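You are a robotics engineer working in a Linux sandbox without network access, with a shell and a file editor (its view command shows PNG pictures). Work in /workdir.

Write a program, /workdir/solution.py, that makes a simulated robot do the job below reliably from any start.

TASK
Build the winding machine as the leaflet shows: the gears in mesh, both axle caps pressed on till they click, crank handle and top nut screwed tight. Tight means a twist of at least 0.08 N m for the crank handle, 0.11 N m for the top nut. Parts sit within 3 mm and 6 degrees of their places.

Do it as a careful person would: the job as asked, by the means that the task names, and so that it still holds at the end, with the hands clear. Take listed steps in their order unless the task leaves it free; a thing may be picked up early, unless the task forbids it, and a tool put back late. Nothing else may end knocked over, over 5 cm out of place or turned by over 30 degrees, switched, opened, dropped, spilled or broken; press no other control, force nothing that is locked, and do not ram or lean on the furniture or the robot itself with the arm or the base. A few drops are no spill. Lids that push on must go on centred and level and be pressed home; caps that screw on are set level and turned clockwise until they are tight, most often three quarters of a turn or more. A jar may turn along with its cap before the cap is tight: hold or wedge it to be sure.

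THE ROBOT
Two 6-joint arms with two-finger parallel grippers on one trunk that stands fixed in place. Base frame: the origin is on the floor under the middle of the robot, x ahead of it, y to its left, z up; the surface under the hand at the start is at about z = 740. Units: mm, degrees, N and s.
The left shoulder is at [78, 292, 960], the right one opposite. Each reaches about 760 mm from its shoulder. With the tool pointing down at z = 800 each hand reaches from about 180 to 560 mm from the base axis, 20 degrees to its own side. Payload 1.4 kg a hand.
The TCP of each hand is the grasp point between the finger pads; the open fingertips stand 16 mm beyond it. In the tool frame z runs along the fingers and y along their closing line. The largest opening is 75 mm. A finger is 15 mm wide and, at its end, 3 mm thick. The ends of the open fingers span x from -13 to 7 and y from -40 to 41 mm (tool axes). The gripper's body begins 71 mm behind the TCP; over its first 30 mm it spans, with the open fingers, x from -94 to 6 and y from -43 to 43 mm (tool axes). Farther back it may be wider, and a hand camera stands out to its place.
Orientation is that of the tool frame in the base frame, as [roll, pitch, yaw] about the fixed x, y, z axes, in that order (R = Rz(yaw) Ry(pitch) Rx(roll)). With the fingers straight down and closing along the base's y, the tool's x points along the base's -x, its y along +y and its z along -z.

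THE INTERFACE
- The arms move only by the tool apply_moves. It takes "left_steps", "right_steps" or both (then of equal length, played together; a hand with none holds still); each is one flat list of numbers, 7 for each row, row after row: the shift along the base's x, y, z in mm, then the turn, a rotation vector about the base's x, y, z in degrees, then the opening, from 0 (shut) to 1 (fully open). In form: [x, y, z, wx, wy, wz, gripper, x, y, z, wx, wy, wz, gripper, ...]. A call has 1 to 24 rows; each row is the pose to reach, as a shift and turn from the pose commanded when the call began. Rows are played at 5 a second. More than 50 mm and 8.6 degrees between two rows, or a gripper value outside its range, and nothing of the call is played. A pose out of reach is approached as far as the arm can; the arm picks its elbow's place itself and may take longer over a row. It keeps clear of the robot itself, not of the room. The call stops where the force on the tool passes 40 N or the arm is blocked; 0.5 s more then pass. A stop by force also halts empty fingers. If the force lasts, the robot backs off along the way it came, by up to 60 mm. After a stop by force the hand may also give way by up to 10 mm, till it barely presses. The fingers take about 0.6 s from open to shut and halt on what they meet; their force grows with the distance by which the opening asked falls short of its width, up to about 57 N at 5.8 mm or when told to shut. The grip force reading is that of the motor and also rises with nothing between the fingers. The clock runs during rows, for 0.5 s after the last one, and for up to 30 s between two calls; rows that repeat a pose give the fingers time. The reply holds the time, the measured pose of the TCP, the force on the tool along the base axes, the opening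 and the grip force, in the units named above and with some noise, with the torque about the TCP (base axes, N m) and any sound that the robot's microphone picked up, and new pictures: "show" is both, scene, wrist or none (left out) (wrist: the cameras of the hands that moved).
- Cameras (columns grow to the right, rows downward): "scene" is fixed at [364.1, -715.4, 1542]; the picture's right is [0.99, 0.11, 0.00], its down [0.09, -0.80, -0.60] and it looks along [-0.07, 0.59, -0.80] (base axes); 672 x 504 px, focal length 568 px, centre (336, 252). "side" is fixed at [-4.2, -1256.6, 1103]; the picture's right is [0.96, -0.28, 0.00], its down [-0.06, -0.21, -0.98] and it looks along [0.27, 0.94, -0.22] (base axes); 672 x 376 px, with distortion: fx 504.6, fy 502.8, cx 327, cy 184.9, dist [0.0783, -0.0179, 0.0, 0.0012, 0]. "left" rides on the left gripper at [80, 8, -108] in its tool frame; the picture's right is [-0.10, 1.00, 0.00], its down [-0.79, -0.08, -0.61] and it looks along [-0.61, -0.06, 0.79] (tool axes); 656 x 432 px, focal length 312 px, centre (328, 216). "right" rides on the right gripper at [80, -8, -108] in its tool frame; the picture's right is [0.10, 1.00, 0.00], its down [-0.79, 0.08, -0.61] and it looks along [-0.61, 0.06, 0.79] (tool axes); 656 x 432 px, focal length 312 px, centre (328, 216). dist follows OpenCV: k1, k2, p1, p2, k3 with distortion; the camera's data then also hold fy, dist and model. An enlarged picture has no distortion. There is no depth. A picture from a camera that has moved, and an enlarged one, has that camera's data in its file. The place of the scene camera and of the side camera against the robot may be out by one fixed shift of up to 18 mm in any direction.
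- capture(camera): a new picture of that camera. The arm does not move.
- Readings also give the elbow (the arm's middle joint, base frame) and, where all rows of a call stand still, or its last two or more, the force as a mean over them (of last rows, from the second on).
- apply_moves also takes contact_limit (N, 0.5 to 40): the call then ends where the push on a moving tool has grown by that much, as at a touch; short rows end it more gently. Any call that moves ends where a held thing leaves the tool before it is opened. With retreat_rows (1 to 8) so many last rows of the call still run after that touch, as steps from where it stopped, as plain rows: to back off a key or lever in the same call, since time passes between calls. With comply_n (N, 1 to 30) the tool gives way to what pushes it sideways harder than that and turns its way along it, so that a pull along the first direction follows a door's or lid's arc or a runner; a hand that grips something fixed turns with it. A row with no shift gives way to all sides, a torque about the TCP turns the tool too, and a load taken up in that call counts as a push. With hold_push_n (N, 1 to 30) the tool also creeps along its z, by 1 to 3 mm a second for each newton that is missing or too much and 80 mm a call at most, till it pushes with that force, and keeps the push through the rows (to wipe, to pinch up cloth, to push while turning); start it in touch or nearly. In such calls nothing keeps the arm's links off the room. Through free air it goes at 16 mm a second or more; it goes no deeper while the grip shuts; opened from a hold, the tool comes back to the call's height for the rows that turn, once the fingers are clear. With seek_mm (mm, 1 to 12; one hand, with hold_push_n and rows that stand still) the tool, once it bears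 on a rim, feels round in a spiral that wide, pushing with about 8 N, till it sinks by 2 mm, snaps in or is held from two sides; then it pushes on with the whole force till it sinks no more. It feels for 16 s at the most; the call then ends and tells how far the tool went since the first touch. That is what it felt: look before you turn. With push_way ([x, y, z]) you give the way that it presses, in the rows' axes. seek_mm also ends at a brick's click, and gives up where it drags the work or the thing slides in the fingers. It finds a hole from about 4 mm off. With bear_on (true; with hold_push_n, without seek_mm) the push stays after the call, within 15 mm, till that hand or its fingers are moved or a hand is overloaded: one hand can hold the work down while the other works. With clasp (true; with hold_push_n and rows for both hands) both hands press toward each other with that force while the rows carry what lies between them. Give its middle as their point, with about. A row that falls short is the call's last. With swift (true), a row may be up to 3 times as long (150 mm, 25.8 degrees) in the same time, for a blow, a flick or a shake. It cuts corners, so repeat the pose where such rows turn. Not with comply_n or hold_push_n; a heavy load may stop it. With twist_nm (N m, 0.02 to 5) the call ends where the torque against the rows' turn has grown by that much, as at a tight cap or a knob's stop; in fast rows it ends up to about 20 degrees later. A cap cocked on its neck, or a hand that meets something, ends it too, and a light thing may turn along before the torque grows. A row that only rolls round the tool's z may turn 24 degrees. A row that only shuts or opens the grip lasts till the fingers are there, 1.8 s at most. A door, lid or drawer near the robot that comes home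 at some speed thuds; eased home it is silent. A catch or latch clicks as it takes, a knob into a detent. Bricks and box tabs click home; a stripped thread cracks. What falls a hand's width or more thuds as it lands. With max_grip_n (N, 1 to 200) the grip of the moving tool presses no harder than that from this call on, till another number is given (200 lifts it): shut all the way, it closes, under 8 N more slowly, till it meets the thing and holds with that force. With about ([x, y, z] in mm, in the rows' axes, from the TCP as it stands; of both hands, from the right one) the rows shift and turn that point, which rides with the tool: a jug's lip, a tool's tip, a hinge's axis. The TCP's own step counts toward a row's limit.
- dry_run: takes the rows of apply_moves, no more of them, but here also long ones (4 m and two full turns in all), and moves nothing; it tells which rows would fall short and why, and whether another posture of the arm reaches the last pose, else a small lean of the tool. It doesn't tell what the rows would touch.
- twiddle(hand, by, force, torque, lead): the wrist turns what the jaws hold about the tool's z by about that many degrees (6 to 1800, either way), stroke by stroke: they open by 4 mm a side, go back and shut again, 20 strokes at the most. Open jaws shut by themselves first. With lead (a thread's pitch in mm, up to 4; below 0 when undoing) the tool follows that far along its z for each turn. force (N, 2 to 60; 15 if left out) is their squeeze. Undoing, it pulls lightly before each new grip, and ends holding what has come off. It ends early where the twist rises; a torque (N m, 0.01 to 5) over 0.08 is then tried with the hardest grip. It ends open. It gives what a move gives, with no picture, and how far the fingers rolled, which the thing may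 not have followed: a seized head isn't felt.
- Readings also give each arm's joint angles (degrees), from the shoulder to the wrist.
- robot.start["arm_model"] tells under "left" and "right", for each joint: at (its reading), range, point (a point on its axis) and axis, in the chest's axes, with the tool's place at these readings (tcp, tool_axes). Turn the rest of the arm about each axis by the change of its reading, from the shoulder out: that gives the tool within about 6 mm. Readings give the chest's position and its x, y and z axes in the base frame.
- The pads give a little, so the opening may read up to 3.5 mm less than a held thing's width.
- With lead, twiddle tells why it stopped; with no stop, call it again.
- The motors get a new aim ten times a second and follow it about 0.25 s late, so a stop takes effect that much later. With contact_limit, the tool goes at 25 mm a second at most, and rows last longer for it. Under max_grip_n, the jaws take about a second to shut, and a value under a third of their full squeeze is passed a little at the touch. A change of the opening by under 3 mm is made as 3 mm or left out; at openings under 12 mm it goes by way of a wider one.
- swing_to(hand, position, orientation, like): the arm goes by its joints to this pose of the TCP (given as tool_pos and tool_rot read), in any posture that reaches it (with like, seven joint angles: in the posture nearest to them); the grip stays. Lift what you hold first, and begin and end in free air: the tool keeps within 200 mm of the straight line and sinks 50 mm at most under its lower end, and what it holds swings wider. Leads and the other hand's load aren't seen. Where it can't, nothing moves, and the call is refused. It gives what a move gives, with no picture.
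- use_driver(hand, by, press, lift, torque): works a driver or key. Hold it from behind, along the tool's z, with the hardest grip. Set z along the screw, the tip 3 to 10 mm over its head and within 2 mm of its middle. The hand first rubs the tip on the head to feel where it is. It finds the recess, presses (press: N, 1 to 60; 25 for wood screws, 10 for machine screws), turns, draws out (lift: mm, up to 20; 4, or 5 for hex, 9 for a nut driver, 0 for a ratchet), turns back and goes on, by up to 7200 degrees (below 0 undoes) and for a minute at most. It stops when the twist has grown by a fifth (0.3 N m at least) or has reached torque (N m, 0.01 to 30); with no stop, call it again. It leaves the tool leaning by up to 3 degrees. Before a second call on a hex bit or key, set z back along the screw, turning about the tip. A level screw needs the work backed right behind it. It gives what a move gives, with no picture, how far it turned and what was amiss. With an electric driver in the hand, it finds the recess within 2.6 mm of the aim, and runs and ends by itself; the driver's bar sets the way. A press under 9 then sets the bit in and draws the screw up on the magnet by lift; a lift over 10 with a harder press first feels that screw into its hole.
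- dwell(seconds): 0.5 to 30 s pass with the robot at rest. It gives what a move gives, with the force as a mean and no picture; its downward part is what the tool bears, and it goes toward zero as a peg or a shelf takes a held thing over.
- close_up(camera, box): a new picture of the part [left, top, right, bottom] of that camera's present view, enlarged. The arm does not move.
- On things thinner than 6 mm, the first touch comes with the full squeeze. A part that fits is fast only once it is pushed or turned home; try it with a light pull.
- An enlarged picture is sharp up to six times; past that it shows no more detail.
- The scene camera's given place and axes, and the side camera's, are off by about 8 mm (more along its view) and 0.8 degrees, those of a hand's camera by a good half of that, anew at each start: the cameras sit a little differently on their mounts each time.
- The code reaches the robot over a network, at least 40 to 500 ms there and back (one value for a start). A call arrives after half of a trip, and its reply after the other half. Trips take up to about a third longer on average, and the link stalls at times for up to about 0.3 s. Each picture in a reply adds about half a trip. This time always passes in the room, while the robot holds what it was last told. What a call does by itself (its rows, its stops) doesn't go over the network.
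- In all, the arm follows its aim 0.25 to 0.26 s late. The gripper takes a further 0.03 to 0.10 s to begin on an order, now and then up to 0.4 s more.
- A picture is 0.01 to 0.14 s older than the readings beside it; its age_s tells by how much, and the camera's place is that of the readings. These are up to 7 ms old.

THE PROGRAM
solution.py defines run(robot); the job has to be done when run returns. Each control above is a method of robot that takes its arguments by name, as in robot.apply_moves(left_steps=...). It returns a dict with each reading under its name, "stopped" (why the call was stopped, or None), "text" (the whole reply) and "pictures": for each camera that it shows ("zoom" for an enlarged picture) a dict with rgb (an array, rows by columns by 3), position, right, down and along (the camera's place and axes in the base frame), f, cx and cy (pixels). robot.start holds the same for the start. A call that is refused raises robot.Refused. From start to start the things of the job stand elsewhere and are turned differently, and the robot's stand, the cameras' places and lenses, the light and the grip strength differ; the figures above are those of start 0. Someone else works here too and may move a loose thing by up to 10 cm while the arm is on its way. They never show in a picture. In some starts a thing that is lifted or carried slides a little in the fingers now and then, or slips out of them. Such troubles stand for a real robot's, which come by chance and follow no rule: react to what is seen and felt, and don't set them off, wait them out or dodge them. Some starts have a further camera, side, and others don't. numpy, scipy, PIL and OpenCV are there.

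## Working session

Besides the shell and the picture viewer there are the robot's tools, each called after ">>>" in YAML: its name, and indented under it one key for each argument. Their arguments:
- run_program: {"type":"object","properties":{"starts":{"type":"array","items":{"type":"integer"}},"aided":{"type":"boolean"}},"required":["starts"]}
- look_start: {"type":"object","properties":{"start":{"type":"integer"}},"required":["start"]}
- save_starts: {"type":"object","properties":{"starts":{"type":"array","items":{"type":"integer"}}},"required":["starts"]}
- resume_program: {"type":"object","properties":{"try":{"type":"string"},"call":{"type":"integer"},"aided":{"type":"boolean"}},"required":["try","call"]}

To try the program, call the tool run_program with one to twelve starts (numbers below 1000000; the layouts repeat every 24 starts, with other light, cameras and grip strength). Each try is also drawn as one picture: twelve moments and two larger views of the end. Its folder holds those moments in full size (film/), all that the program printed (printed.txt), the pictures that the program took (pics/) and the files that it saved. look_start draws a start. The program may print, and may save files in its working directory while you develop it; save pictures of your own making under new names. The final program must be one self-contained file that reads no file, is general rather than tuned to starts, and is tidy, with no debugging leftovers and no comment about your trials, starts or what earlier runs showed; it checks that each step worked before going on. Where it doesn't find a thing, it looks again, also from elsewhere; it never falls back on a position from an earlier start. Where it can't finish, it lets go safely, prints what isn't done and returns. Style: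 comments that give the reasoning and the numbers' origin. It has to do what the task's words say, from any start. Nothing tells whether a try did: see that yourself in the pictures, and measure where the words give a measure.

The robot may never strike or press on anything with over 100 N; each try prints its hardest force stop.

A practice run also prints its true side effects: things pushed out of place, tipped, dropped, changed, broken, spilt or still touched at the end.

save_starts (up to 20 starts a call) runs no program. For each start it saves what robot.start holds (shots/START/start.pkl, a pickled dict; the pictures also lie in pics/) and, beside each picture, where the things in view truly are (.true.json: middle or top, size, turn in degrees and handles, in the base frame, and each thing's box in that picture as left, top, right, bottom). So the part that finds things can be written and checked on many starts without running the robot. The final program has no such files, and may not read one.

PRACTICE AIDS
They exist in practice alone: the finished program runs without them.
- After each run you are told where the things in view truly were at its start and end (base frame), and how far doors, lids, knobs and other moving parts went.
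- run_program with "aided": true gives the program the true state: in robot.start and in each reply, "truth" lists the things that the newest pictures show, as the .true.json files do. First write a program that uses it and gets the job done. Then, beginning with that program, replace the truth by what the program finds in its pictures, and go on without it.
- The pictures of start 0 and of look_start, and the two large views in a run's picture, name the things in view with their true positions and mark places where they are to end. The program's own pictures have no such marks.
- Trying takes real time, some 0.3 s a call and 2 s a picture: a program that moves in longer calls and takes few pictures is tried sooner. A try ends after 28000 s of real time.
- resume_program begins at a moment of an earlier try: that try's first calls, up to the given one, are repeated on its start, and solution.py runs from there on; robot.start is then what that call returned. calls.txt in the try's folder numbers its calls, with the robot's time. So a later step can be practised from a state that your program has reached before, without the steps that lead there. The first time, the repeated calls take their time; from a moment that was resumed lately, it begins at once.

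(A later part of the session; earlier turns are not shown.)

View /workdir/runs/002_start0/pics/002_zoom.png

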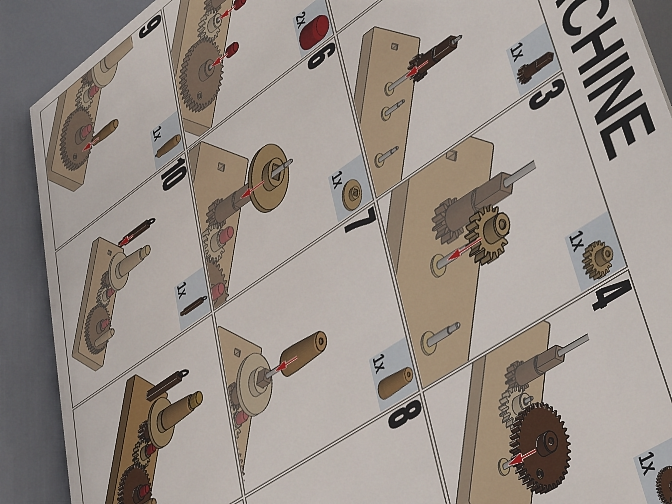

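View /workdir/runs/002_start0/pics/006_zoom.png

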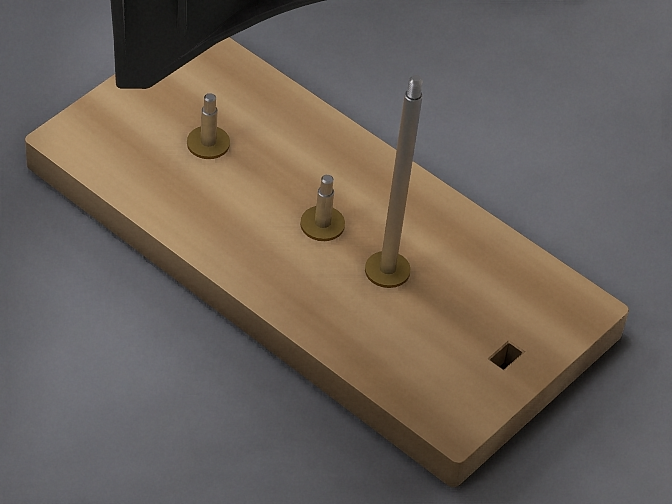

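View /workdir/runs/002_start0/pics/007_zoom.png

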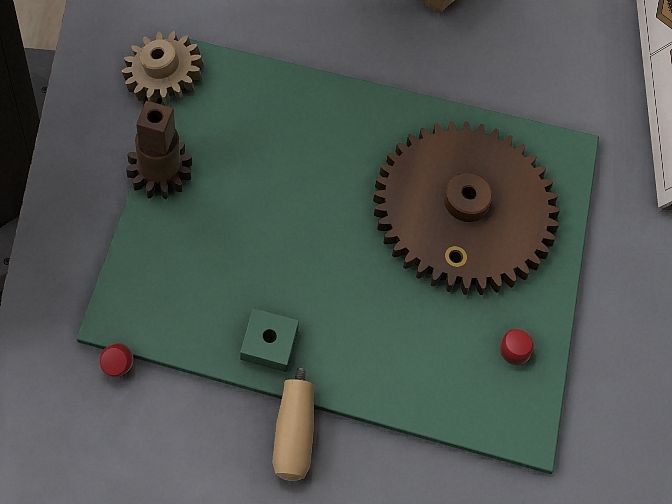

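```bash
cd /workdir; mkdir -p v; python3 - <<'E'
import cv2,numpy as np
for n,k in enumerate([1,7,13]):
  ims=[cv2.imread(f'/workdir/shots/{s}/pics/000_scene.png') for s in range(k,k+6)]
  for s,i in zip(range(k,k+6),ims): cv2.putText(i,str(s),(5,25),0,1,(0,255,255),2)
  cv2.imwrite(f'v/m{n}.png',np.vstack([np.hstack(ims[:3]),np.hstack(ims[3:])]))
import pickle
for s in range(20):
  d=pickle.load(open(f'shots/{s}/start.pkl','rb'))
  p=d['pictures']
  print(s,list(p),p['scene']['position'],p['scene']['f'],p['left']['f'],p['right']['f'],d['left_tool_pos'],d['right_tool_pos'],d['chest position'], p['side']['position'] if 'side' in p else '')
E
```

```text
0 ['scene', 'right', 'left', 'side'] [ 364.1 -715.4 1542. ] 567.6 311.6 311.6 [285.0, 175.3, 991.3] [305.7, -130.2, 1012.5] [0.1, -0.1, 959.9] [   -4.2 -1256.6  1103. ]
1 ['scene', 'right', 'left', 'side'] [ 548.2  797.5 1471.9] 495.1 311.6 311.6 [216.8, 510.8, 983.5] [294.6, -406.5, 958.8] [-0.0, 0.1, 960.0] [ -423.9 -1498.7  2207.8]
2 ['scene', 'right', 'left', 'side'] [-273.6  563.6 1891.7] 692.4 311.6 311.6 [299.0, 146.6, 1001.5] [270.8, -456.4, 959.6] [0.2, 0.1, 960.2] [ 405.2 -770.6 1605. ]
3 ['scene', 'right', 'left', 'side'] [-467.3 -798.9 1673.8] 692.4 311.6 311.6 [269.3, 448.9, 960.9] [292.7, -158.8, 1017.7] [0.1, 0.0, 960.1] [  281.4 -1496.3  1896.7]
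4 ['scene', 'right', 'left', 'side'] [ 691.   675.3 1442.5] 692.4 311.6 311.6 [289.6, 165.7, 998.8] [269.8, -455.4, 998.1] [-0.1, -0.0, 960.0] [-3.0000e-01  1.6660e+02  2.1328e+03]
5 ['scene', 'right', 'left', 'side'] [ 499.6 -180.3 2103.1] 692.4 311.6 311.6 [298.0, 327.0, 1001.9] [270.3, -28.8, 963.0] [-0.2, 0.1, 960.0] [-400.3 -691.2 2204.5]
6 ['scene', 'right', 'left', 'side'] [ 559.1  590.8 1621.6] 507.0 311.6 311.6 [288.1, 419.3, 961.4] [275.9, -569.9, 964.6] [0.2, 0.2, 960.0] [ -456.5 -1070.7  2099.4]
7 ['scene', 'right', 'left', 'side'] [ -283.1 -1068.2  2165.8] 692.4 311.6 311.6 [284.0, 427.4, 1005.7] [233.3, -491.2, 960.6] [-0.0, 0.1, 960.0] [  566.2 -1040.4  1790. ]
8 ['scene', 'right', 'left', 'side'] [ 513.4 -749.5 1533.9] 461.9 311.6 311.6 [321.3, 97.7, 962.2] [339.4, -202.5, 962.1] [-0.1, 0.0, 960.0] [-389.2  860.9 2044.1]
9 ['scene', 'right', 'left', 'side'] [ 645.8  619.2 1383.5] 590.0 311.6 311.6 [270.9, 40.5, 964.5] [231.2, -495.6, 960.6] [0.0, 0.0, 960.1] [ -62.1 -905.1 1879.2]
10 ['scene', 'right', 'left', 'side'] [ 280.7 -662.7 1625.4] 478.1 311.6 311.6 [282.2, 432.7, 958.7] [238.4, -491.1, 988.3] [-0.0, 0.1, 960.1] [ 179.9  521.2 1634.9]
11 ['scene', 'right', 'left', 'side'] [ 105.8 -756.  1404.7] 600.4 311.6 311.6 [305.7, 128.5, 962.0] [347.3, -186.3, 962.6] [-0.0, -0.0, 959.9] [-485.8  706.5 2036.1]
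12 ['scene', 'right', 'left', 'side'] [ 729.4  766.6 1436.7] 570.1 311.6 311.6 [230.1, 496.1, 960.4] [290.0, -425.9, 1006.1] [0.2, -0.2, 959.9] [ 178.3  116.1 1835.8]
13 ['scene', 'right', 'left', 'side'] [ 481.9 -636.5 1626.7] 447.3 311.6 311.6 [315.5, 110.5, 963.9] [300.6, -139.3, 963.1] [-0.1, -0.2, 960.0] [ 111.  829. 1211.]
14 ['scene', 'right', 'left', 'side'] [ 572.8 -624.3 1609.9] 437.7 311.6 311.6 [320.8, 232.5, 961.3] [314.9, -108.5, 962.6] [-0.0, -0.1, 960.0] [-506.4 1053.1 1941.2]
15 ['scene', 'right', 'left', 'side'] [ 398.  -884.7 1383.3] 483.0 311.6 311.6 [265.0, 461.7, 981.9] [260.8, -463.8, 960.6] [0.1, -0.0, 960.0] [ -325.7 -1708.5  2166. ]
16 ['scene', 'right', 'left', 'side'] [ 466.7 1304.3 1773.3] 692.4 311.6 311.6 [269.5, 50.6, 964.2] [240.7, -493.2, 1025.5] [-0.0, -0.1, 959.8] [ 122.5  619.1 1391.9]
17 ['scene', 'right', 'left', 'side'] [-390.2 -926.  1589. ] 692.4 311.6 311.6 [351.3, 183.5, 962.6] [306.5, -128.6, 963.1] [0.2, -0.1, 960.0] [  405.  -1135.7  1587.2]
18 ['scene', 'right', 'left', 'side'] [  541.2 -1038.4  1614.9] 685.3 311.6 311.6 [333.5, 212.7, 983.8] [287.0, -419.5, 1006.0] [-0.2, -0.1, 960.1] [ 165.5  218.9 1799.7]
19 ['scene', 'right', 'left', 'side'] [ 162.7  930.2 2145.4] 692.4 311.6 311.6 [312.0, 112.1, 963.2] [328.8, -218.2, 961.8] [0.0, 0.1, 960.0] [ 131.9 -281.7 1749.9]
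```

View /workdir/v/m0.png

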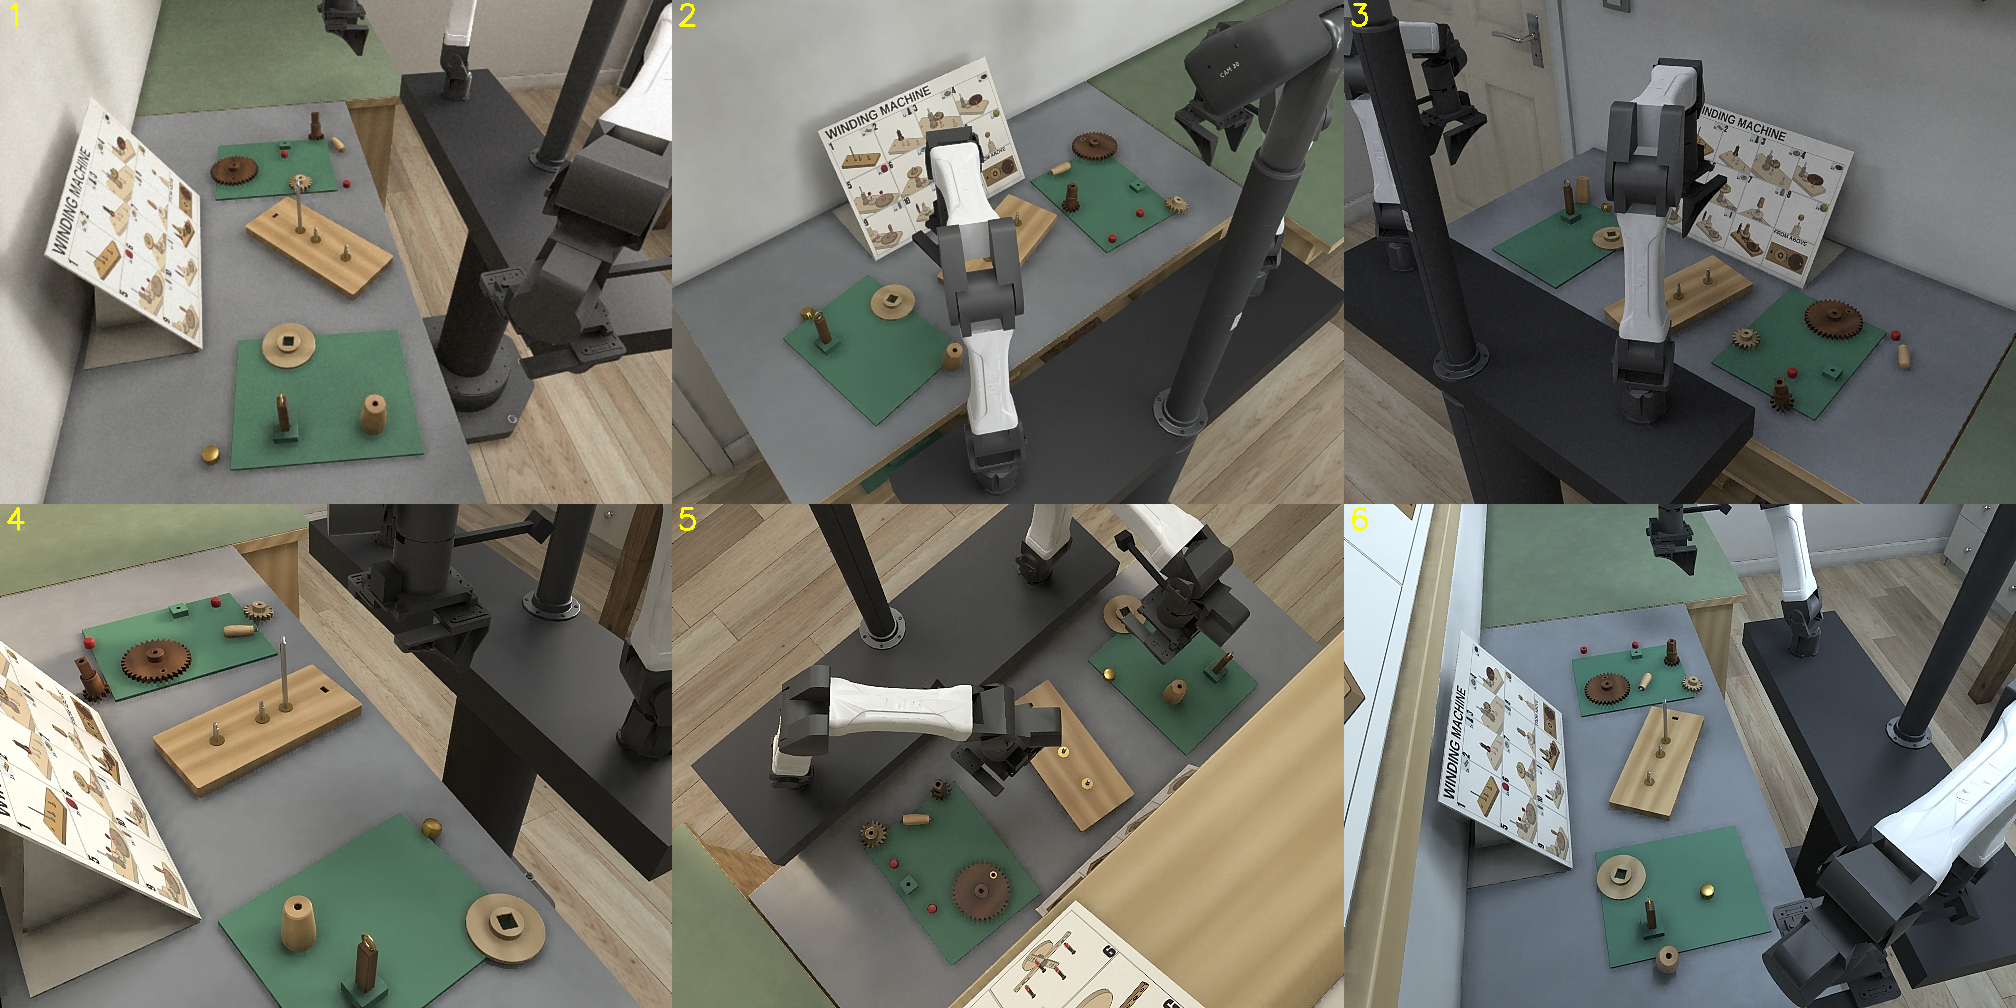

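View /workdir/v/m1.png

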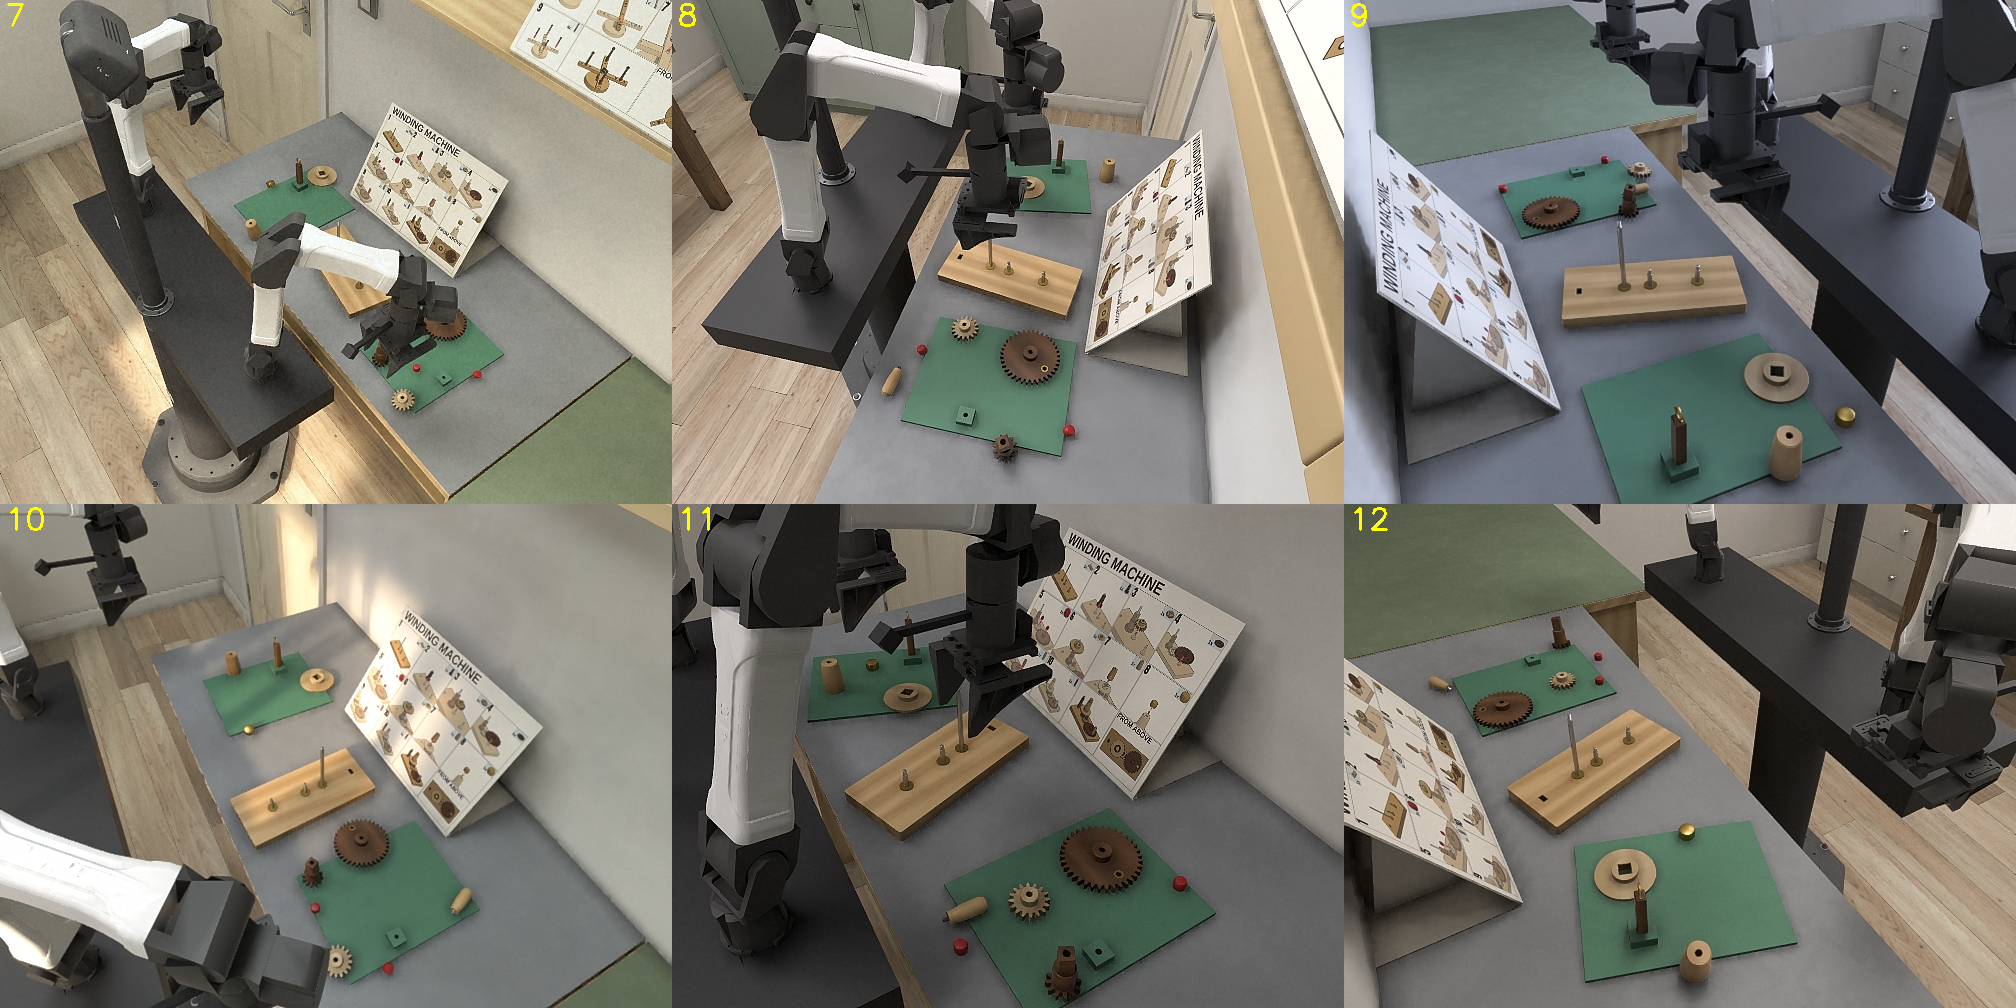

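```bash
cd /workdir; cat > solution.py <<'E'
import numpy as np, pickle, os, cv2
from scipy.spatial.transform import Rotation as Rot
def run(robot):
    print(os.getcwd(), os.listdir('.'), os.path.exists('/workdir/shots'))
    s=robot.start
    # right camera looks at the leaflet
    R=Rot.from_euler('xyz',[180,0,180],degrees=True)
    R=Rot.from_rotvec([0,-35,0],degrees=True)*R
    r=robot.swing_to(hand='left',position=[280,380,1050],orientation=[180,0,180])
    print(r['text'])
    r=robot.swing_to(hand='right',position=[280,-420,1050],orientation=[180,0,180])
    print(r['text'])
    r=robot.capture(camera='scene')
    for x0,y0 in [(350,30),(440,60),(490,100),(340,100),(400,130),(460,170),(330,160),(400,200)]:
        r=robot.close_up(camera='scene',box=[x0,y0,x0+128,y0+96])
    r=robot.close_up(camera='scene',box=[300,10,620,310])
E
```

```text
(no output)
```

>>> run_program:
  starts: [11]
  aided: true

```text
start 11: the program crashed; ended at 0 s after 1 calls; force stops 0; side effects: none; picture: runs/003_start11/film.png
truly, at the start (base frame, mm): machine base middle [377.0, -55.0, 816.0], turned -161.0 degrees; large gear middle [488.0, -333.0, 757.0], turned -89.0 degrees; idler gear middle [363.0, -347.0, 757.0], turned -139.0 degrees; spindle gear middle [339.0, -462.0, 780.0], turned -27.0 degrees; yarn plate middle [406.0, 157.0, 754.0], turned 130.0 degrees; winding core middle [297.0, 255.0, 776.0], turned 97.0 degrees; yarn guide middle [467.0, 279.0, 801.0], turned -19.0 degrees; axle cap middle [259.0, -359.0, 747.0], turned 17.0 degrees; axle cap middle [552.0, -422.0, 753.0], turned -130.0 degrees; crank handle middle [284.0, -322.0, 755.0], turned -95.0 degrees; top nut middle [386.0, 289.0, 754.0], turned 152.0 degrees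; machine parts board middle [391.0, 242.0, 751.0], turned -109.0 degrees; gear board middle [424.0, -370.0, 749.0], turned -89.0 degrees; machine leaflet middle [699.0, -49.0, 873.0], turned -90.0 degrees
truly, at the end (base frame, mm): machine base middle [377.0, -55.0, 816.0], turned -161.0 degrees; large gear middle [488.0, -333.0, 757.0], turned -89.0 degrees; idler gear middle [363.0, -347.0, 757.0], turned -139.0 degrees; spindle gear middle [339.0, -462.0, 780.0], turned -27.0 degrees; yarn plate middle [406.0, 157.0, 754.0], turned 130.0 degrees; winding core middle [297.0, 255.0, 776.0], turned 97.0 degrees; yarn guide middle [467.0, 279.0, 801.0], turned -19.0 degrees; axle cap middle [259.0, -359.0, 747.0], turned 17.0 degrees; axle cap middle [552.0, -422.0, 753.0], turned -130.0 degrees; crank handle middle [284.0, -322.0, 755.0], turned -95.0 degrees; top nut middle [386.0, 289.0, 754.0], turned 152.0 degrees; machine parts board middle [391.0, 242.0, 751.0], turned -109.0 degrees; gear board middle [424.0, -370.0, 749.0], turned -89.0 degrees; machine leaflet middle [699.0, -49.0, 873.0], turned -90.0 degrees
/workdir/runs/003_start11 ['.link', 'solution.py', 'printed.txt', 'pics'] True
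Traceback (most recent call last):
  File "solution.py", line 9, in run
    r=robot.swing_to(hand='left',position=[280,380,1050],orientation=[180,0,180])
Refused: it found no way there; nothing moved
```

```bash
cd /workdir; cat > kin0.py <<'E'
import pickle,numpy as np
from scipy.spatial.transform import Rotation as Rot
np.set_printoptions(precision=2,suppress=True,linewidth=150)
for s in [0,1,7]:
  d=pickle.load(open(f'shots/{s}/start.pkl','rb'))
  for h in ['left','right']:
    m=d['arm_model'][h]
    P=np.array(m['point']);A=np.array(m['axis']);tcp=np.array(m['tcp']);T=np.array(m['tool_axes']).T
    q=np.array(m['at'])
    for i in range(6,-1,-1):
        if i==2: continue
        R=Rot.from_rotvec(A[i]/np.linalg.norm(A[i])*-q[i],degrees=True).as_matrix()
        for j in range(i+1,7):
            P[j]=R@(P[j]-P[i])+P[i];A[j]=R@A[j]
        tcp=R@(tcp-P[i])+P[i];T=R@T
    print(s,h);print(np.hstack([P,A]));print(tcp,T.T.ravel())
    p=d['pictures'][h]
    Rt=Rot.from_euler('xyz',d[h+'_tool_rot'],degrees=True).as_matrix()
    print('cam',Rt.T@(p['position']-d[h+'_tool_pos']),(Rt.T@np.array([p['right'],p['down'],p['along']]).T).T.ravel()*100)
E
python3 kin0.py
```

```text
0 left
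[[ 60.   300.   -40.9    0.     0.    -1.  ]
 [ 80.   300.03   0.    -0.     1.     0.  ]
 [ 80.   300.03   0.     0.     0.     0.  ]
 [ 80.01 300.01 263.97  -0.     1.     0.  ]
 [ 20.02 299.92 508.99  -0.     1.     0.  ]
 [-19.46 300.02 582.92  -1.    -0.     0.  ]
 [ 20.01 264.65 582.87  -0.     1.    -0.  ]]
[ 64.01 133.67 582.91] [ 1.  0. -0.  0. -0.  1.  0. -1.  0.]
cam [  79.09    7.63 -108.39] [ -9.83  99.52  -0.01 -78.78  -7.79 -61.09 -60.8   -6.    79.17]
0 right
[[  60.   -300.    -40.9     0.      0.      1.  ]
 [  80.03 -299.98   -0.      0.      1.      0.  ]
 [  80.03 -299.98   -0.      0.      0.      0.  ]
 [  80.01 -300.02  264.04    0.      1.     -0.  ]
 [  20.08 -300.03  509.02    0.      1.     -0.  ]
 [ -19.43 -300.01  583.04    1.     -0.     -0.  ]
 [  20.08 -264.73  582.98    0.      1.     -0.  ]]
[  64.1  -133.8   583.01] [ 1. -0. -0. -0. -0. -1.  0.  1. -0.]
cam [  79.48   -8.38 -108.91] [  9.66  99.53   0.02 -78.79   7.66 -61.09 -60.81   5.88  79.17]
1 left
[[ 60.   300.   -40.9    0.     0.    -1.  ]
 [ 80.01 299.96   0.    -0.     1.     0.  ]
 [ 80.01 299.96   0.     0.     0.     0.  ]
 [ 80.03 299.99 263.97  -0.     1.    -0.  ]
 [ 20.02 299.94 508.92  -0.     1.    -0.  ]
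 [-19.48 299.94 582.89  -1.    -0.    -0.  ]
 [ 20.01 264.61 582.92  -0.     1.     0.  ]]
[ 64.04 133.61 582.98] [ 1.  0.  0. -0. -0.  1.  0. -1. -0.]
cam [  79.66    7.27 -108.47] [ -9.46  99.55   0.07 -78.73  -7.44 -61.21 -60.93  -5.85  79.07]
1 right
[[  60.   -300.    -40.9     0.      0.      1.  ]
 [  79.97 -299.95    0.      0.      1.      0.  ]
 [  79.97 -299.95    0.      0.      0.      0.  ]
 [  79.95 -299.97  264.04    0.      1.     -0.  ]
 [  20.01 -300.    509.14    0.      1.     -0.  ]
 [ -19.44 -299.99  583.12    1.      0.     -0.  ]
 [  20.04 -264.75  583.13   -0.      1.     -0.  ]]
[  64.02 -133.71  583.11] [ 1.  0.  0.  0. -0. -1. -0.  1. -0.]
cam [  80.31   -7.63 -108.45] [  9.98  99.51   0.03 -78.63   7.9  -61.29 -60.97   6.09  79.02]
7 left
[[ 60.   300.   -40.9    0.     0.    -1.  ]
 [ 80.   299.93   0.     0.     1.     0.  ]
 [ 80.   299.93   0.     0.     0.     0.  ]
 [ 79.96 300.01 264.     0.     1.    -0.  ]
 [ 19.93 299.98 508.96   0.     1.     0.  ]
 [-19.62 300.   583.02  -1.     0.     0.  ]
 [ 19.88 264.74 582.99   0.     1.     0.  ]]
[ 63.87 133.68 583.06] [ 1. -0. -0. -0. -0.  1. -0. -1. -0.]
cam [  79.52    8.36 -108.22] [ -9.93  99.51   0.07 -78.74  -7.81 -61.15 -60.84  -6.12  79.13]
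7 right
[[  60.   -300.    -40.9     0.      0.      1.  ]
 [  79.98 -300.03    0.      0.      1.      0.  ]
 [  79.98 -300.03    0.      0.      0.      0.  ]
 [  80.04 -300.    264.05    0.      1.     -0.  ]
 [  20.12 -300.01  509.07    0.      1.     -0.  ]
 [ -19.36 -300.    583.06    1.      0.     -0.  ]
 [  20.16 -264.65  583.08   -0.      1.      0.  ]]
[  64.12 -133.66  583.11] [ 1.  0. -0. -0. -0. -1. -0.  1.  0.]
cam [  79.48   -7.64 -108.58] [  9.61  99.54   0.14 -78.75   7.69 -61.16 -60.88   5.77  79.13]
```

```bash
cd /workdir; mkdir -p dev; cat > dev/kin.py <<'E'
import numpy as np
from scipy.spatial.transform import Rotation as Rot
SIDE={'left':1.0,'right':-1.0}
LO=np.array([-148,-88,2,-88,2,-118.]); HI=np.array([173,118,175,88,178,118.])
def rot(v):
    return Rot.from_rotvec(np.asarray(v,float),degrees=True).as_matrix()
def rvec(R):
    return Rot.from_matrix(R).as_rotvec(degrees=True)
def unit(v):
    v=np.asarray(v,float); return v/np.linalg.norm(v)
def pose(p,R):
    T=np.eye(4);T[:3,:3]=R;T[:3,3]=p;return T
def inv(T):
    return pose(-T[:3,:3].T@T[:3,3],T[:3,:3].T)
def chain(hand):
    s=SIDE[hand]
    P=np.array([[60,300*s,960],[80,300*s,960],[80,300*s,1224],[20,300*s,1469],[20,300*s,1543],[20,300*s,1543.]])
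    A=np.array([[0,0,-s],[0,1,0],[0,1,0],[0,1,0],[-s,0,0],[0,1,0.]])
    T=pose([64,133.7*s,1543],np.array([[1,0,0],[0,0,s],[0,-s,0.]]).T)
    return P,A,T
def fk(hand,q,full=False):
    P,A,T=chain(hand);M=np.eye(4);ps=[];ax=[]
    for p,a,x in zip(P,A,q):
        ps.append(M[:3,:3]@p+M[:3,3]);ax.append(M[:3,:3]@a)
        R=rot(a*x);M=M@pose(p-R@p,R)
    return (M@T,np.array(ps),np.array(ax)) if full else M@T
def ik(hand,T):
    s=SIDE[hand];x,z=T[:3,0],T[:3,2]
    W=T[:3,3]-44*x-166.3*z-[60,300*s,960]
    az=np.arctan2(W[1],W[0]);er=np.array([np.cos(az),np.sin(az),0]);n=np.array([-er[1],er[0],0])
    q5=np.degrees(np.arccos(np.clip(-s*(z@n),-1,1)))
    th=np.arctan2(z@er,z[2])%(2*np.pi)
    if th>1.75*np.pi: th-=2*np.pi
    r=W@er-20-74*np.sin(th);h=W[2]-74*np.cos(th)
    L1,L2=264,np.hypot(245,60)
    c=(r*r+h*h-L1*L1-L2*L2)/(2*L1*L2)
    if abs(c)>1: return None
    e=np.arccos(c)
    q1=np.arctan2(r,h)-np.arctan2(L2*np.sin(e),L1+L2*np.cos(e))
    q3=e+np.arctan2(60,245)
    q=np.array([-s*np.degrees(az),np.degrees(q1),np.degrees(q3),np.degrees(th-q1-q3),q5,0])
    x0=np.cos(th)*er-np.sin(th)*np.array([0,0,1.])
    q[5]=-s*np.degrees(np.arctan2(np.cross(x0,x)@z,x0@x))
    return q
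def margin(hand,T):
    q=ik(hand,T)
    if q is None: return -99
    lo=LO.copy(); lo[2]=25
    return min((q-lo).min(),(HI-q).min())
def tool(p,yaw=0,lean=0):
    """fingers down; yaw 0 has the camera on the robot's side; lean>0 points the fingers away from the camera"""
    return pose(p,rot([0,0,yaw])@rot([0,-lean,0])@np.diag([-1,1,-1.]))
E
cat > t.py <<'E'
import sys;sys.path.insert(0,'dev')
from kin import *
import pickle,json
np.set_printoptions(precision=2,suppress=True,linewidth=150)
for s in [0,1,7]:
  d=pickle.load(open(f'shots/{s}/start.pkl','rb'))
  for h in SIDE:
    q=np.delete(d[h+'_joint angles'],2);T=fk(h,q)
    print(T[:3,3],d[h+'_tool_pos'],Rot.from_matrix(T[:3,:3]).as_euler('xyz',degrees=True),d[h+'_tool_rot'],ik(h,T)-q)
for yaw in [0,45,90,110]:
 for lean in [-30,-15,0,15,30,45,60]:
  o=[]
  for z in [750,800,900,950,1000,1050]:
    rs=[r for r in range(60,900,5) if margin('right',tool([60+r,-300,z],yaw,lean))>2]
    o.append((z,rs[0],rs[-1]) if rs else None)
  print(yaw,lean,o)
E
python3 t.py
```

```text
[285.08 175.2  991.22] [285.0, 175.3, 991.3] [-179.25    0.21  179.6 ] [-179.2, 0.2, 179.6] [ 0.  0. -0.  0.  0.  0.]
[ 305.57 -130.22 1012.18] [305.7, -130.2, 1012.5] [ 179.38   -0.12 -179.  ] [179.3, 0.0, -179.0] [ 0.  0. -0.  0.  0.  0.]
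[216.9  510.24 983.19] [216.8, 510.8, 983.5] [ 179.86   -0.57 -179.2 ] [179.7, -0.5, -179.2] [ 0.  0. -0.  0.  0.  0.]
[ 294.71 -406.56  958.78] [294.6, -406.5, 958.8] [-179.74   -1.05  179.2 ] [-179.8, -1.1, 179.3] [-0.  0. -0.  0.  0. -0.]
[ 284.34  427.34 1005.84] [284.0, 427.4, 1005.7] [-179.98   -0.76 -179.4 ] [-179.9, -0.8, -179.3] [-0.  0.  0. -0.  0. -0.]
[ 233.05 -491.22  960.97] [233.3, -491.2, 960.6] [179.45  -1.11 179.21] [179.4, -1.1, 179.2] [-0.  0. -0. -0.  0. -0.]
0 -30 [(750, 60, 350), (800, 60, 335), (900, 60, 250), (950, 85, 115), None, None]
0 -15 [(750, 60, 425), (800, 60, 415), (900, 60, 355), (950, 60, 285), None, None]
0 0 [(750, 65, 485), (800, 60, 480), (900, 60, 445), (950, 60, 410), (1000, 110, 335), None]
0 15 [(750, 130, 550), (800, 85, 545), (900, 60, 515), (950, 60, 495), (1000, 75, 460), (1050, 140, 400)]
0 30 [(750, 195, 610), (800, 165, 610), (900, 60, 585), (950, 60, 565), (1000, 60, 535), (1050, 90, 500)]
0 45 [(750, 255, 670), (800, 245, 665), (900, 120, 650), (950, 90, 630), (1000, 90, 610), (1050, 90, 580)]
0 60 [(750, 335, 715), (800, 300, 715), (900, 185, 705), (950, 160, 695), (1000, 125, 675), (1050, 125, 650)]
45 -30 [(750, 60, 395), (800, 60, 380), (900, 60, 305), (950, 70, 205), None, None]
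45 -15 [(750, 60, 450), (800, 60, 445), (900, 60, 390), (950, 60, 330), None, None]
45 0 [(750, 75, 495), (800, 60, 490), (900, 60, 460), (950, 60, 420), (1000, 120, 350), None]
45 15 [(750, 125, 545), (800, 75, 535), (900, 60, 510), (950, 60, 490), (1000, 95, 445), (1050, 180, 365)]
45 30 [(750, 160, 585), (800, 115, 580), (900, 65, 555), (950, 85, 535), (1000, 110, 505), (1050, 150, 465)]
45 45 [(750, 185, 630), (800, 140, 625), (900, 95, 605), (950, 115, 585), (1000, 135, 560), (1050, 160, 530)]
45 60 [(750, 140, 660), (800, 140, 665), (900, 140, 650), (950, 145, 635), (1000, 165, 615), (1050, 185, 590)]
90 -30 [(750, 60, 505), (800, 60, 505), (900, 60, 475), (950, 80, 435), (1000, 200, 350), None]
90 -15 [(750, 60, 520), (800, 60, 515), (900, 60, 485), (950, 75, 445), (1000, 165, 375), None]
90 0 [(750, 100, 530), (800, 60, 520), (900, 60, 490), (950, 75, 450), (1000, 150, 380), None]
90 15 [(750, 110, 530), (800, 60, 525), (900, 60, 490), (950, 90, 445), (1000, 170, 370), None]
90 30 [(750, 110, 525), (800, 110, 520), (900, 110, 480), (950, 130, 430), (1000, 245, 320), None]
90 45 [(750, 255, 510), (800, 255, 505), (900, 255, 455), (950, 255, 390), None, None]
90 60 [None, None, None, None, None, None]
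110 -30 [(750, 60, 565), (800, 60, 565), (900, 60, 545), (950, 90, 530), (1000, 165, 490), (1050, 260, 410)]
110 -15 [(750, 95, 555), (800, 60, 555), (900, 60, 530), (950, 90, 500), (1000, 155, 450), None]
110 0 [(750, 120, 545), (800, 70, 535), (900, 60, 505), (950, 90, 465), (1000, 165, 395), None]
110 15 [(750, 100, 520), (800, 60, 515), (900, 60, 465), (950, 115, 415), None, None]
110 30 [None, None, None, None, None, None]
110 45 [None, None, None, None, None, None]
110 60 [None, None, None, None, None, None]
```

```bash
cd /workdir; cat > dev/mv.py <<'E'
from kin import *
import pickle
np.set_printoptions(precision=2,suppress=True,linewidth=170)
class Bot:
    def __init__(s,robot):
        s.r=robot;s.last=robot.start
        s.cmd={h:s.T(h) for h in SIDE};s.grip={h:1.0 for h in SIDE};s.log=[]
    def T(s,h):
        return pose(s.last[h+'_tool_pos'],Rot.from_euler('xyz',s.last[h+'_tool_rot'],degrees=True).as_matrix())
    def q(s,h): return np.delete(s.last[h+'_joint angles'],2)
    def rows(s,h,Ts,g=None):
        T0=s.cmd[h];out=[]
        for T in Ts:
            out+=list(T[:3,3]-T0[:3,3])+list(rvec(T[:3,:3]@T0[:3,:3].T))+[s.grip[h] if g is None else g]
        return [float(x) for x in out]
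    def play(s,h,Ts,g=None,**k):
        k.setdefault('show','none')
        r=s.r.apply_moves(**{h+'_steps':s.rows(h,Ts,g)},**k)
        s.last=r;s.cmd[h]=Ts[-1]
        if g is not None:s.grip[h]=g
        if r['stopped']:
            print('STOP',r['stopped']);s.cmd[h]=s.T(h)
        return r
    def go(s,h,T,g=None,mm=35,dg=7,hold=1,**k):
        T0=s.cmd[h];w=rvec(T[:3,:3]@T0[:3,:3].T);d=T[:3,3]-T0[:3,3]
        n=int(max(1,np.ceil(np.linalg.norm(d)/mm),np.ceil(np.linalg.norm(w)/dg)))
        Ts=[pose(T0[:3,3]+d*i/n,rot(w*i/n)@T0[:3,:3]) for i in range(1,n+1)]+[T]*hold
        while Ts:
            r=s.play(h,Ts[:24],g,**k);Ts=Ts[24:]
            if r['stopped']:break
        return r
    def err(s,h):
        T=s.T(h);C=s.cmd[h]
        return np.r_[T[:3,3]-C[:3,3],rvec(T[:3,:3]@C[:3,:3].T)]
    def snap(s,cam,box=None,tag=''):
        r=s.r.capture(camera=cam) if box is None else s.r.close_up(camera=cam,box=[float(b) for b in box])
        p=r['pictures'][cam if box is None else 'zoom']
        s.log.append(dict(cam=cam,box=box,pic=p,tag=tag,truth=r.get('truth'),read={k:v for k,v in s.last.items() if k not in('pictures','text')},keys=list(r)))
        return p
    def save(s): pickle.dump(s.log,open('log.pkl','wb'))
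def proj(p,X):
    d=np.asarray(X,float)-p['position'];z=d@p['along']
    return np.stack([p['cx']+p['f']*(d@p['right'])/z,p['cy']+p['f']*(d@p['down'])/z],-1)
E
cat > solution.py <<'E'
import sys;sys.path.insert(0,'/workdir/dev')
from mv import *
def run(robot):
    b=Bot(robot)
    r=b.go('left',tool([280,380,980]));print(r['text']);print(b.err('left'))
    r=b.go('right',tool([280,-420,980]));print(b.err('right'))
    for x0,y0 in [(345,45),(430,80),(475,125),(320,110),(385,150),(440,200),(330,170)]:
        b.snap('scene',[x0,y0,x0+120,y0+90])
    b.snap('scene',[290,10,600,310])
    print(b.log[-1]['keys'],b.log[-1]['truth'])
    b.save()
E
```

```text
(no output)
```

>>> run_program:
  starts: [11]
  aided: true

```text
start 11: the program ran to its end; ended at 5 s after 10 calls; force stops 0; side effects: none; picture: runs/004_start11/film.png
truly, at the start (base frame, mm): machine base middle [377.0, -55.0, 816.0], turned -161.0 degrees; large gear middle [488.0, -333.0, 757.0], turned -89.0 degrees; idler gear middle [363.0, -347.0, 757.0], turned -139.0 degrees; spindle gear middle [339.0, -462.0, 780.0], turned -27.0 degrees; yarn plate middle [406.0, 157.0, 754.0], turned 130.0 degrees; winding core middle [297.0, 255.0, 776.0], turned 97.0 degrees; yarn guide middle [467.0, 279.0, 801.0], turned -19.0 degrees; axle cap middle [259.0, -359.0, 747.0], turned 17.0 degrees; axle cap middle [552.0, -422.0, 753.0], turned -130.0 degrees; crank handle middle [284.0, -322.0, 755.0], turned -95.0 degrees; top nut middle [386.0, 289.0, 754.0], turned 152.0 degrees; machine parts board middle [391.0, 242.0, 751.0], turned -109.0 degrees; gear board middle [424.0, -370.0, 749.0], turned -89.0 degrees; machine leaflet middle [699.0, -49.0, 873.0], turned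 -90.0 degrees
truly, at the end (base frame, mm): machine base middle [377.0, -55.0, 816.0], turned -161.0 degrees; large gear middle [488.0, -333.0, 757.0], turned -89.0 degrees; idler gear middle [363.0, -347.0, 757.0], turned -139.0 degrees; spindle gear middle [339.0, -462.0, 780.0], turned -27.0 degrees; yarn plate middle [406.0, 157.0, 754.0], turned 130.0 degrees; winding core middle [297.0, 255.0, 776.0], turned 97.0 degrees; yarn guide middle [467.0, 279.0, 801.0], turned -19.0 degrees; axle cap middle [259.0, -359.0, 747.0], turned 17.0 degrees; axle cap middle [552.0, -422.0, 753.0], turned -130.0 degrees; crank handle middle [284.0, -322.0, 755.0], turned -95.0 degrees; top nut middle [386.0, 289.0, 754.0], turned 152.0 degrees; gear board middle [424.0, -370.0, 749.0], turned -89.0 degrees; machine parts board middle [391.0, 242.0, 751.0], turned -109.0 degrees
6.5]
left_elbow: [83.0, 307.3, 1223.8]
right_tool_pos: [347.4, -186.3, 962.6]
right_tool_rot: [179.6, 0.1, -179.4]
right_force: [1.0, -0.3, -0.2]
right_wrist_torque: [0.0, -0.02, -0.03]
right_finger_gap: 75.0
right_grasp_force: 0.0
right_joint angles: [18.8, 17.1, 0.0, 88.8, 73.9, 89.6, 18.2]
right_elbow: [151.9, -267.9, 1211.8]
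left joints allow a turn about the tool's z of: [100.0, -140.0]
chest position: [-0.0, -0.0, 959.9]
chest axes: [[1.0, 0.0, 0.0], [0.0, 1.0, 0.0], [0.0, 0.0, 1.0]]
[-2.5 -0.8 -2.9 -0.3  0.5  0.5]
[ 3.1  1.  -3.7  0.1  0.3 -1. ]
['stopped', 'text', '1.68 times; it has an f, cx and cy of its own', 'truth', 'pictures'] [{'name': 'machine base', 'centre': [377.0, -55.0, 816.0], 'size': [290.0, 130.0, 151.0], 'yaw': -161.0, 'tilt': 0, 'foot_top_z': [740.0, 891.0]}, {'name': 'large gear', 'centre': [488.0, -333.0, 757.0], 'size': [114.0, 114.0, 22.0], 'yaw': -89.0, 'tilt': 0, 'foot_top_z': [746.0, 768.0]}, {'name': 'idler gear', 'centre': [363.0, -347.0, 757.0], 'size': [54.0, 54.0, 22.0], 'yaw': -139.0, 'tilt': 0, 'foot_top_z': [746.0, 768.0]}, {'name': 'spindle gear', 'centre': [339.0, -462.0, 780.0], 'size': [42.0, 42.0, 68.0], 'yaw': -27.0, 'tilt': 0, 'foot_top_z': [746.0, 814.0]}, {'name': 'yarn plate', 'centre': [406.0, 157.0, 754.0], 'size': [90.0, 90.0, 16.0], 'yaw': 130.0, 'tilt': 0, 'foot_top_z': [746.0, 762.0]}, {'name': 'winding core', 'centre': [297.0, 255.0, 776.0], 'size': [39.0, 39.0, 60.0], 'yaw': 97.0, 'tilt': 0, 'foot_top_z': [746.0, 806.0]}, {'name': 'yarn guide', 'centre': [467.0, 279.0, 801.0], 'size': [14.0, 23.0, 109.0], 'yaw': -19.0, 'tilt': 0, 'foot_top_z': [747.0, 856.0]}, {'name': 'axle cap', 'centre': [259.0, -359.0, 747.0], 'size': [18.0, 18.0, 14.0], 'yaw': 17.0, 'tilt': 0, 'foot_top_z': [740.0, 754.0]}, {'name': 'axle cap', 'centre': [552.0, -422.0, 753.0], 'size': [18.0, 18.0, 14.0], 'yaw': -130.0, 'tilt': 0, 'foot_top_z': [746.0, 760.0]}, {'name': 'crank handle', 'centre': [284.0, -322.0, 755.0], 'size': [21.0, 21.0, 60.0], 'yaw': -95.0, 'tilt': 87, 'foot_top_z': [739.0, 771.0]}, {'name': 'top nut', 'centre': [386.0, 289.0, 754.0], 'size': [26.0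, 26.0, 17.0], 'yaw': 152.0, 'tilt': 0, 'foot_top_z': [746.0, 763.0]}, {'name': 'gear board', 'centre': [424.0, -370.0, 749.0], 'size': [220.0, 280.0, 18.0], 'yaw': -89.0, 'tilt': 0, 'foot_top_z': [740.0, 758.0]}, {'name': 'machine parts board', 'centre': [391.0, 242.0, 751.0], 'size': [220.0, 280.0, 22.0], 'yaw': -109.0, 'tilt': 0, 'foot_top_z': [740.0, 762.0]}]
```

View /workdir/runs/004_start11/pics/008_zoom.png

```text
The path /workdir/runs/004_start11/pics/008_zoom.png does not exist. Please provide a valid path.
```

View /workdir/runs/004_start11/pics/011_zoom.png

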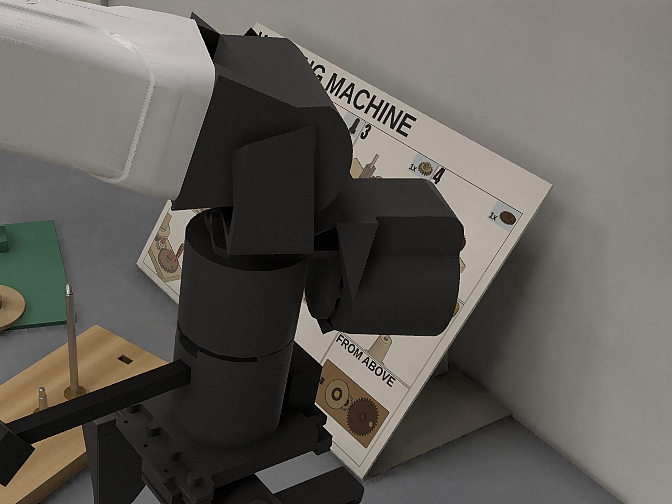

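```bash
cd /workdir; cat > solution.py <<'E'
import sys;sys.path.insert(0,'/workdir/dev')
from mv import *
def run(robot):
    b=Bot(robot)
    r=b.go('left',tool([280,380,980]))
    r=b.go('right',tool([400,-100,1050],0,20))
    r=b.go('right',tool([530,-58,1090],0,50),hold=3);print(b.err('right'))
    p=b.snap('right')
    for y in [-190,-50,90]:
      for (x,z) in [(640,805),(715,915)]:
        u=proj(p,[x,y,z]);print(u)
        b.snap('right',[max(0,u[0]-100),max(0,u[1]-66),u[0]+100,u[1]+66])
    b.save()
E
```

```text
(no output)
```

>>> run_program:
  starts: [11]

```text
start 11: the program crashed; ended at 6 s after 5 calls; force stops 0; side effects: none; picture: runs/005_start11/film.png
truly, at the start (base frame, mm): machine base middle [377.0, -55.0, 816.0], turned -161.0 degrees; large gear middle [488.0, -333.0, 757.0], turned -89.0 degrees; idler gear middle [363.0, -347.0, 757.0], turned -139.0 degrees; spindle gear middle [339.0, -462.0, 780.0], turned -27.0 degrees; yarn plate middle [406.0, 157.0, 754.0], turned 130.0 degrees; winding core middle [297.0, 255.0, 776.0], turned 97.0 degrees; yarn guide middle [467.0, 279.0, 801.0], turned -19.0 degrees; axle cap middle [259.0, -359.0, 747.0], turned 17.0 degrees; axle cap middle [552.0, -422.0, 753.0], turned -130.0 degrees; crank handle middle [284.0, -322.0, 755.0], turned -95.0 degrees; top nut middle [386.0, 289.0, 754.0], turned 152.0 degrees; machine parts board middle [391.0, 242.0, 751.0], turned -109.0 degrees; gear board middle [424.0, -370.0, 749.0], turned -89.0 degrees; machine leaflet middle [699.0, -49.0, 873.0], turned -90.0 degrees
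truly, at the end (base frame, mm): machine base middle [377.0, -55.0, 816.0], turned -161.0 degrees; large gear middle [488.0, -333.0, 757.0], turned -89.0 degrees; idler gear middle [363.0, -347.0, 757.0], turned -139.0 degrees; spindle gear middle [339.0, -462.0, 780.0], turned -27.0 degrees; yarn plate middle [406.0, 157.0, 754.0], turned 130.0 degrees; winding core middle [297.0, 255.0, 776.0], turned 97.0 degrees; yarn guide middle [467.0, 279.0, 801.0], turned -19.0 degrees; axle cap middle [259.0, -359.0, 747.0], turned 17.0 degrees; axle cap middle [552.0, -422.0, 753.0], turned -130.0 degrees; crank handle middle [284.0, -322.0, 755.0], turned -95.0 degrees; top nut middle [386.0, 289.0, 754.0], turned 152.0 degrees; machine parts board middle [391.0, 242.0, 751.0], turned -109.0 degrees; machine leaflet middle [699.0, -49.0, 873.0], turned -90.0 degrees
[-4.4  -3.4   1.6   0.85  0.99 -0.11]
[ 184.51 -137.15]
Traceback (most recent call last):
  File "solution.py", line 12, in run
    b.snap('right',[max(0,u[0]-100),max(0,u[1]-66),u[0]+100,u[1]+66])
    ~~~~~~^^^^^^^^^^^^^^^^^^^^^^^^^^^^^^^^^^^^^^^^^^^^^^^^^^^^^^^^^^^
  File "/workdir/dev/mv.py", line 36, in snap
    r=s.r.capture(camera=cam) if box is None else s.r.close_up(camera=cam,box=[float(b) for b in box])
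                                                  ~~~~~~~~~~~~^^^^^^^^^^^^^^^^^^^^^^^^^^^^^^^^^^^^^^^^
Refused: -71.14747807266917 is not a number from 0 to 432
```

```bash
cd /workdir; ls runs/005_start11/pics; python3 - <<'E'
import pickle,cv2,numpy as np
L=pickle.load(open('runs/005_start11/log.pkl','rb'))
ims=[l['pic']['rgb'][::-1,::-1,::-1] for l in L]
print([i.shape for i in ims])
ims=[cv2.resize(i,(656,432)) for i in ims]
cv2.imwrite('v/a.png',np.vstack([np.hstack([ims[6],ims[4],ims[2]]),np.hstack([ims[5],ims[3],ims[1]])]))
cv2.imwrite('v/b.png',ims[0])
E
```

```text
000_left.json
000_left.png
000_right.json
000_right.png
000_scene.json
000_scene.png
000_side.json
000_side.png
005_right.json
005_right.pngTraceback (most recent call last):
  File "<stdin>", line 2, in <module>
FileNotFoundError: [Errno 2] No such file or directory: 'runs/005_start11/log.pkl'
```

View /workdir/v/a.png

```text
The path /workdir/v/a.png does not exist. Please provide a valid path.
```

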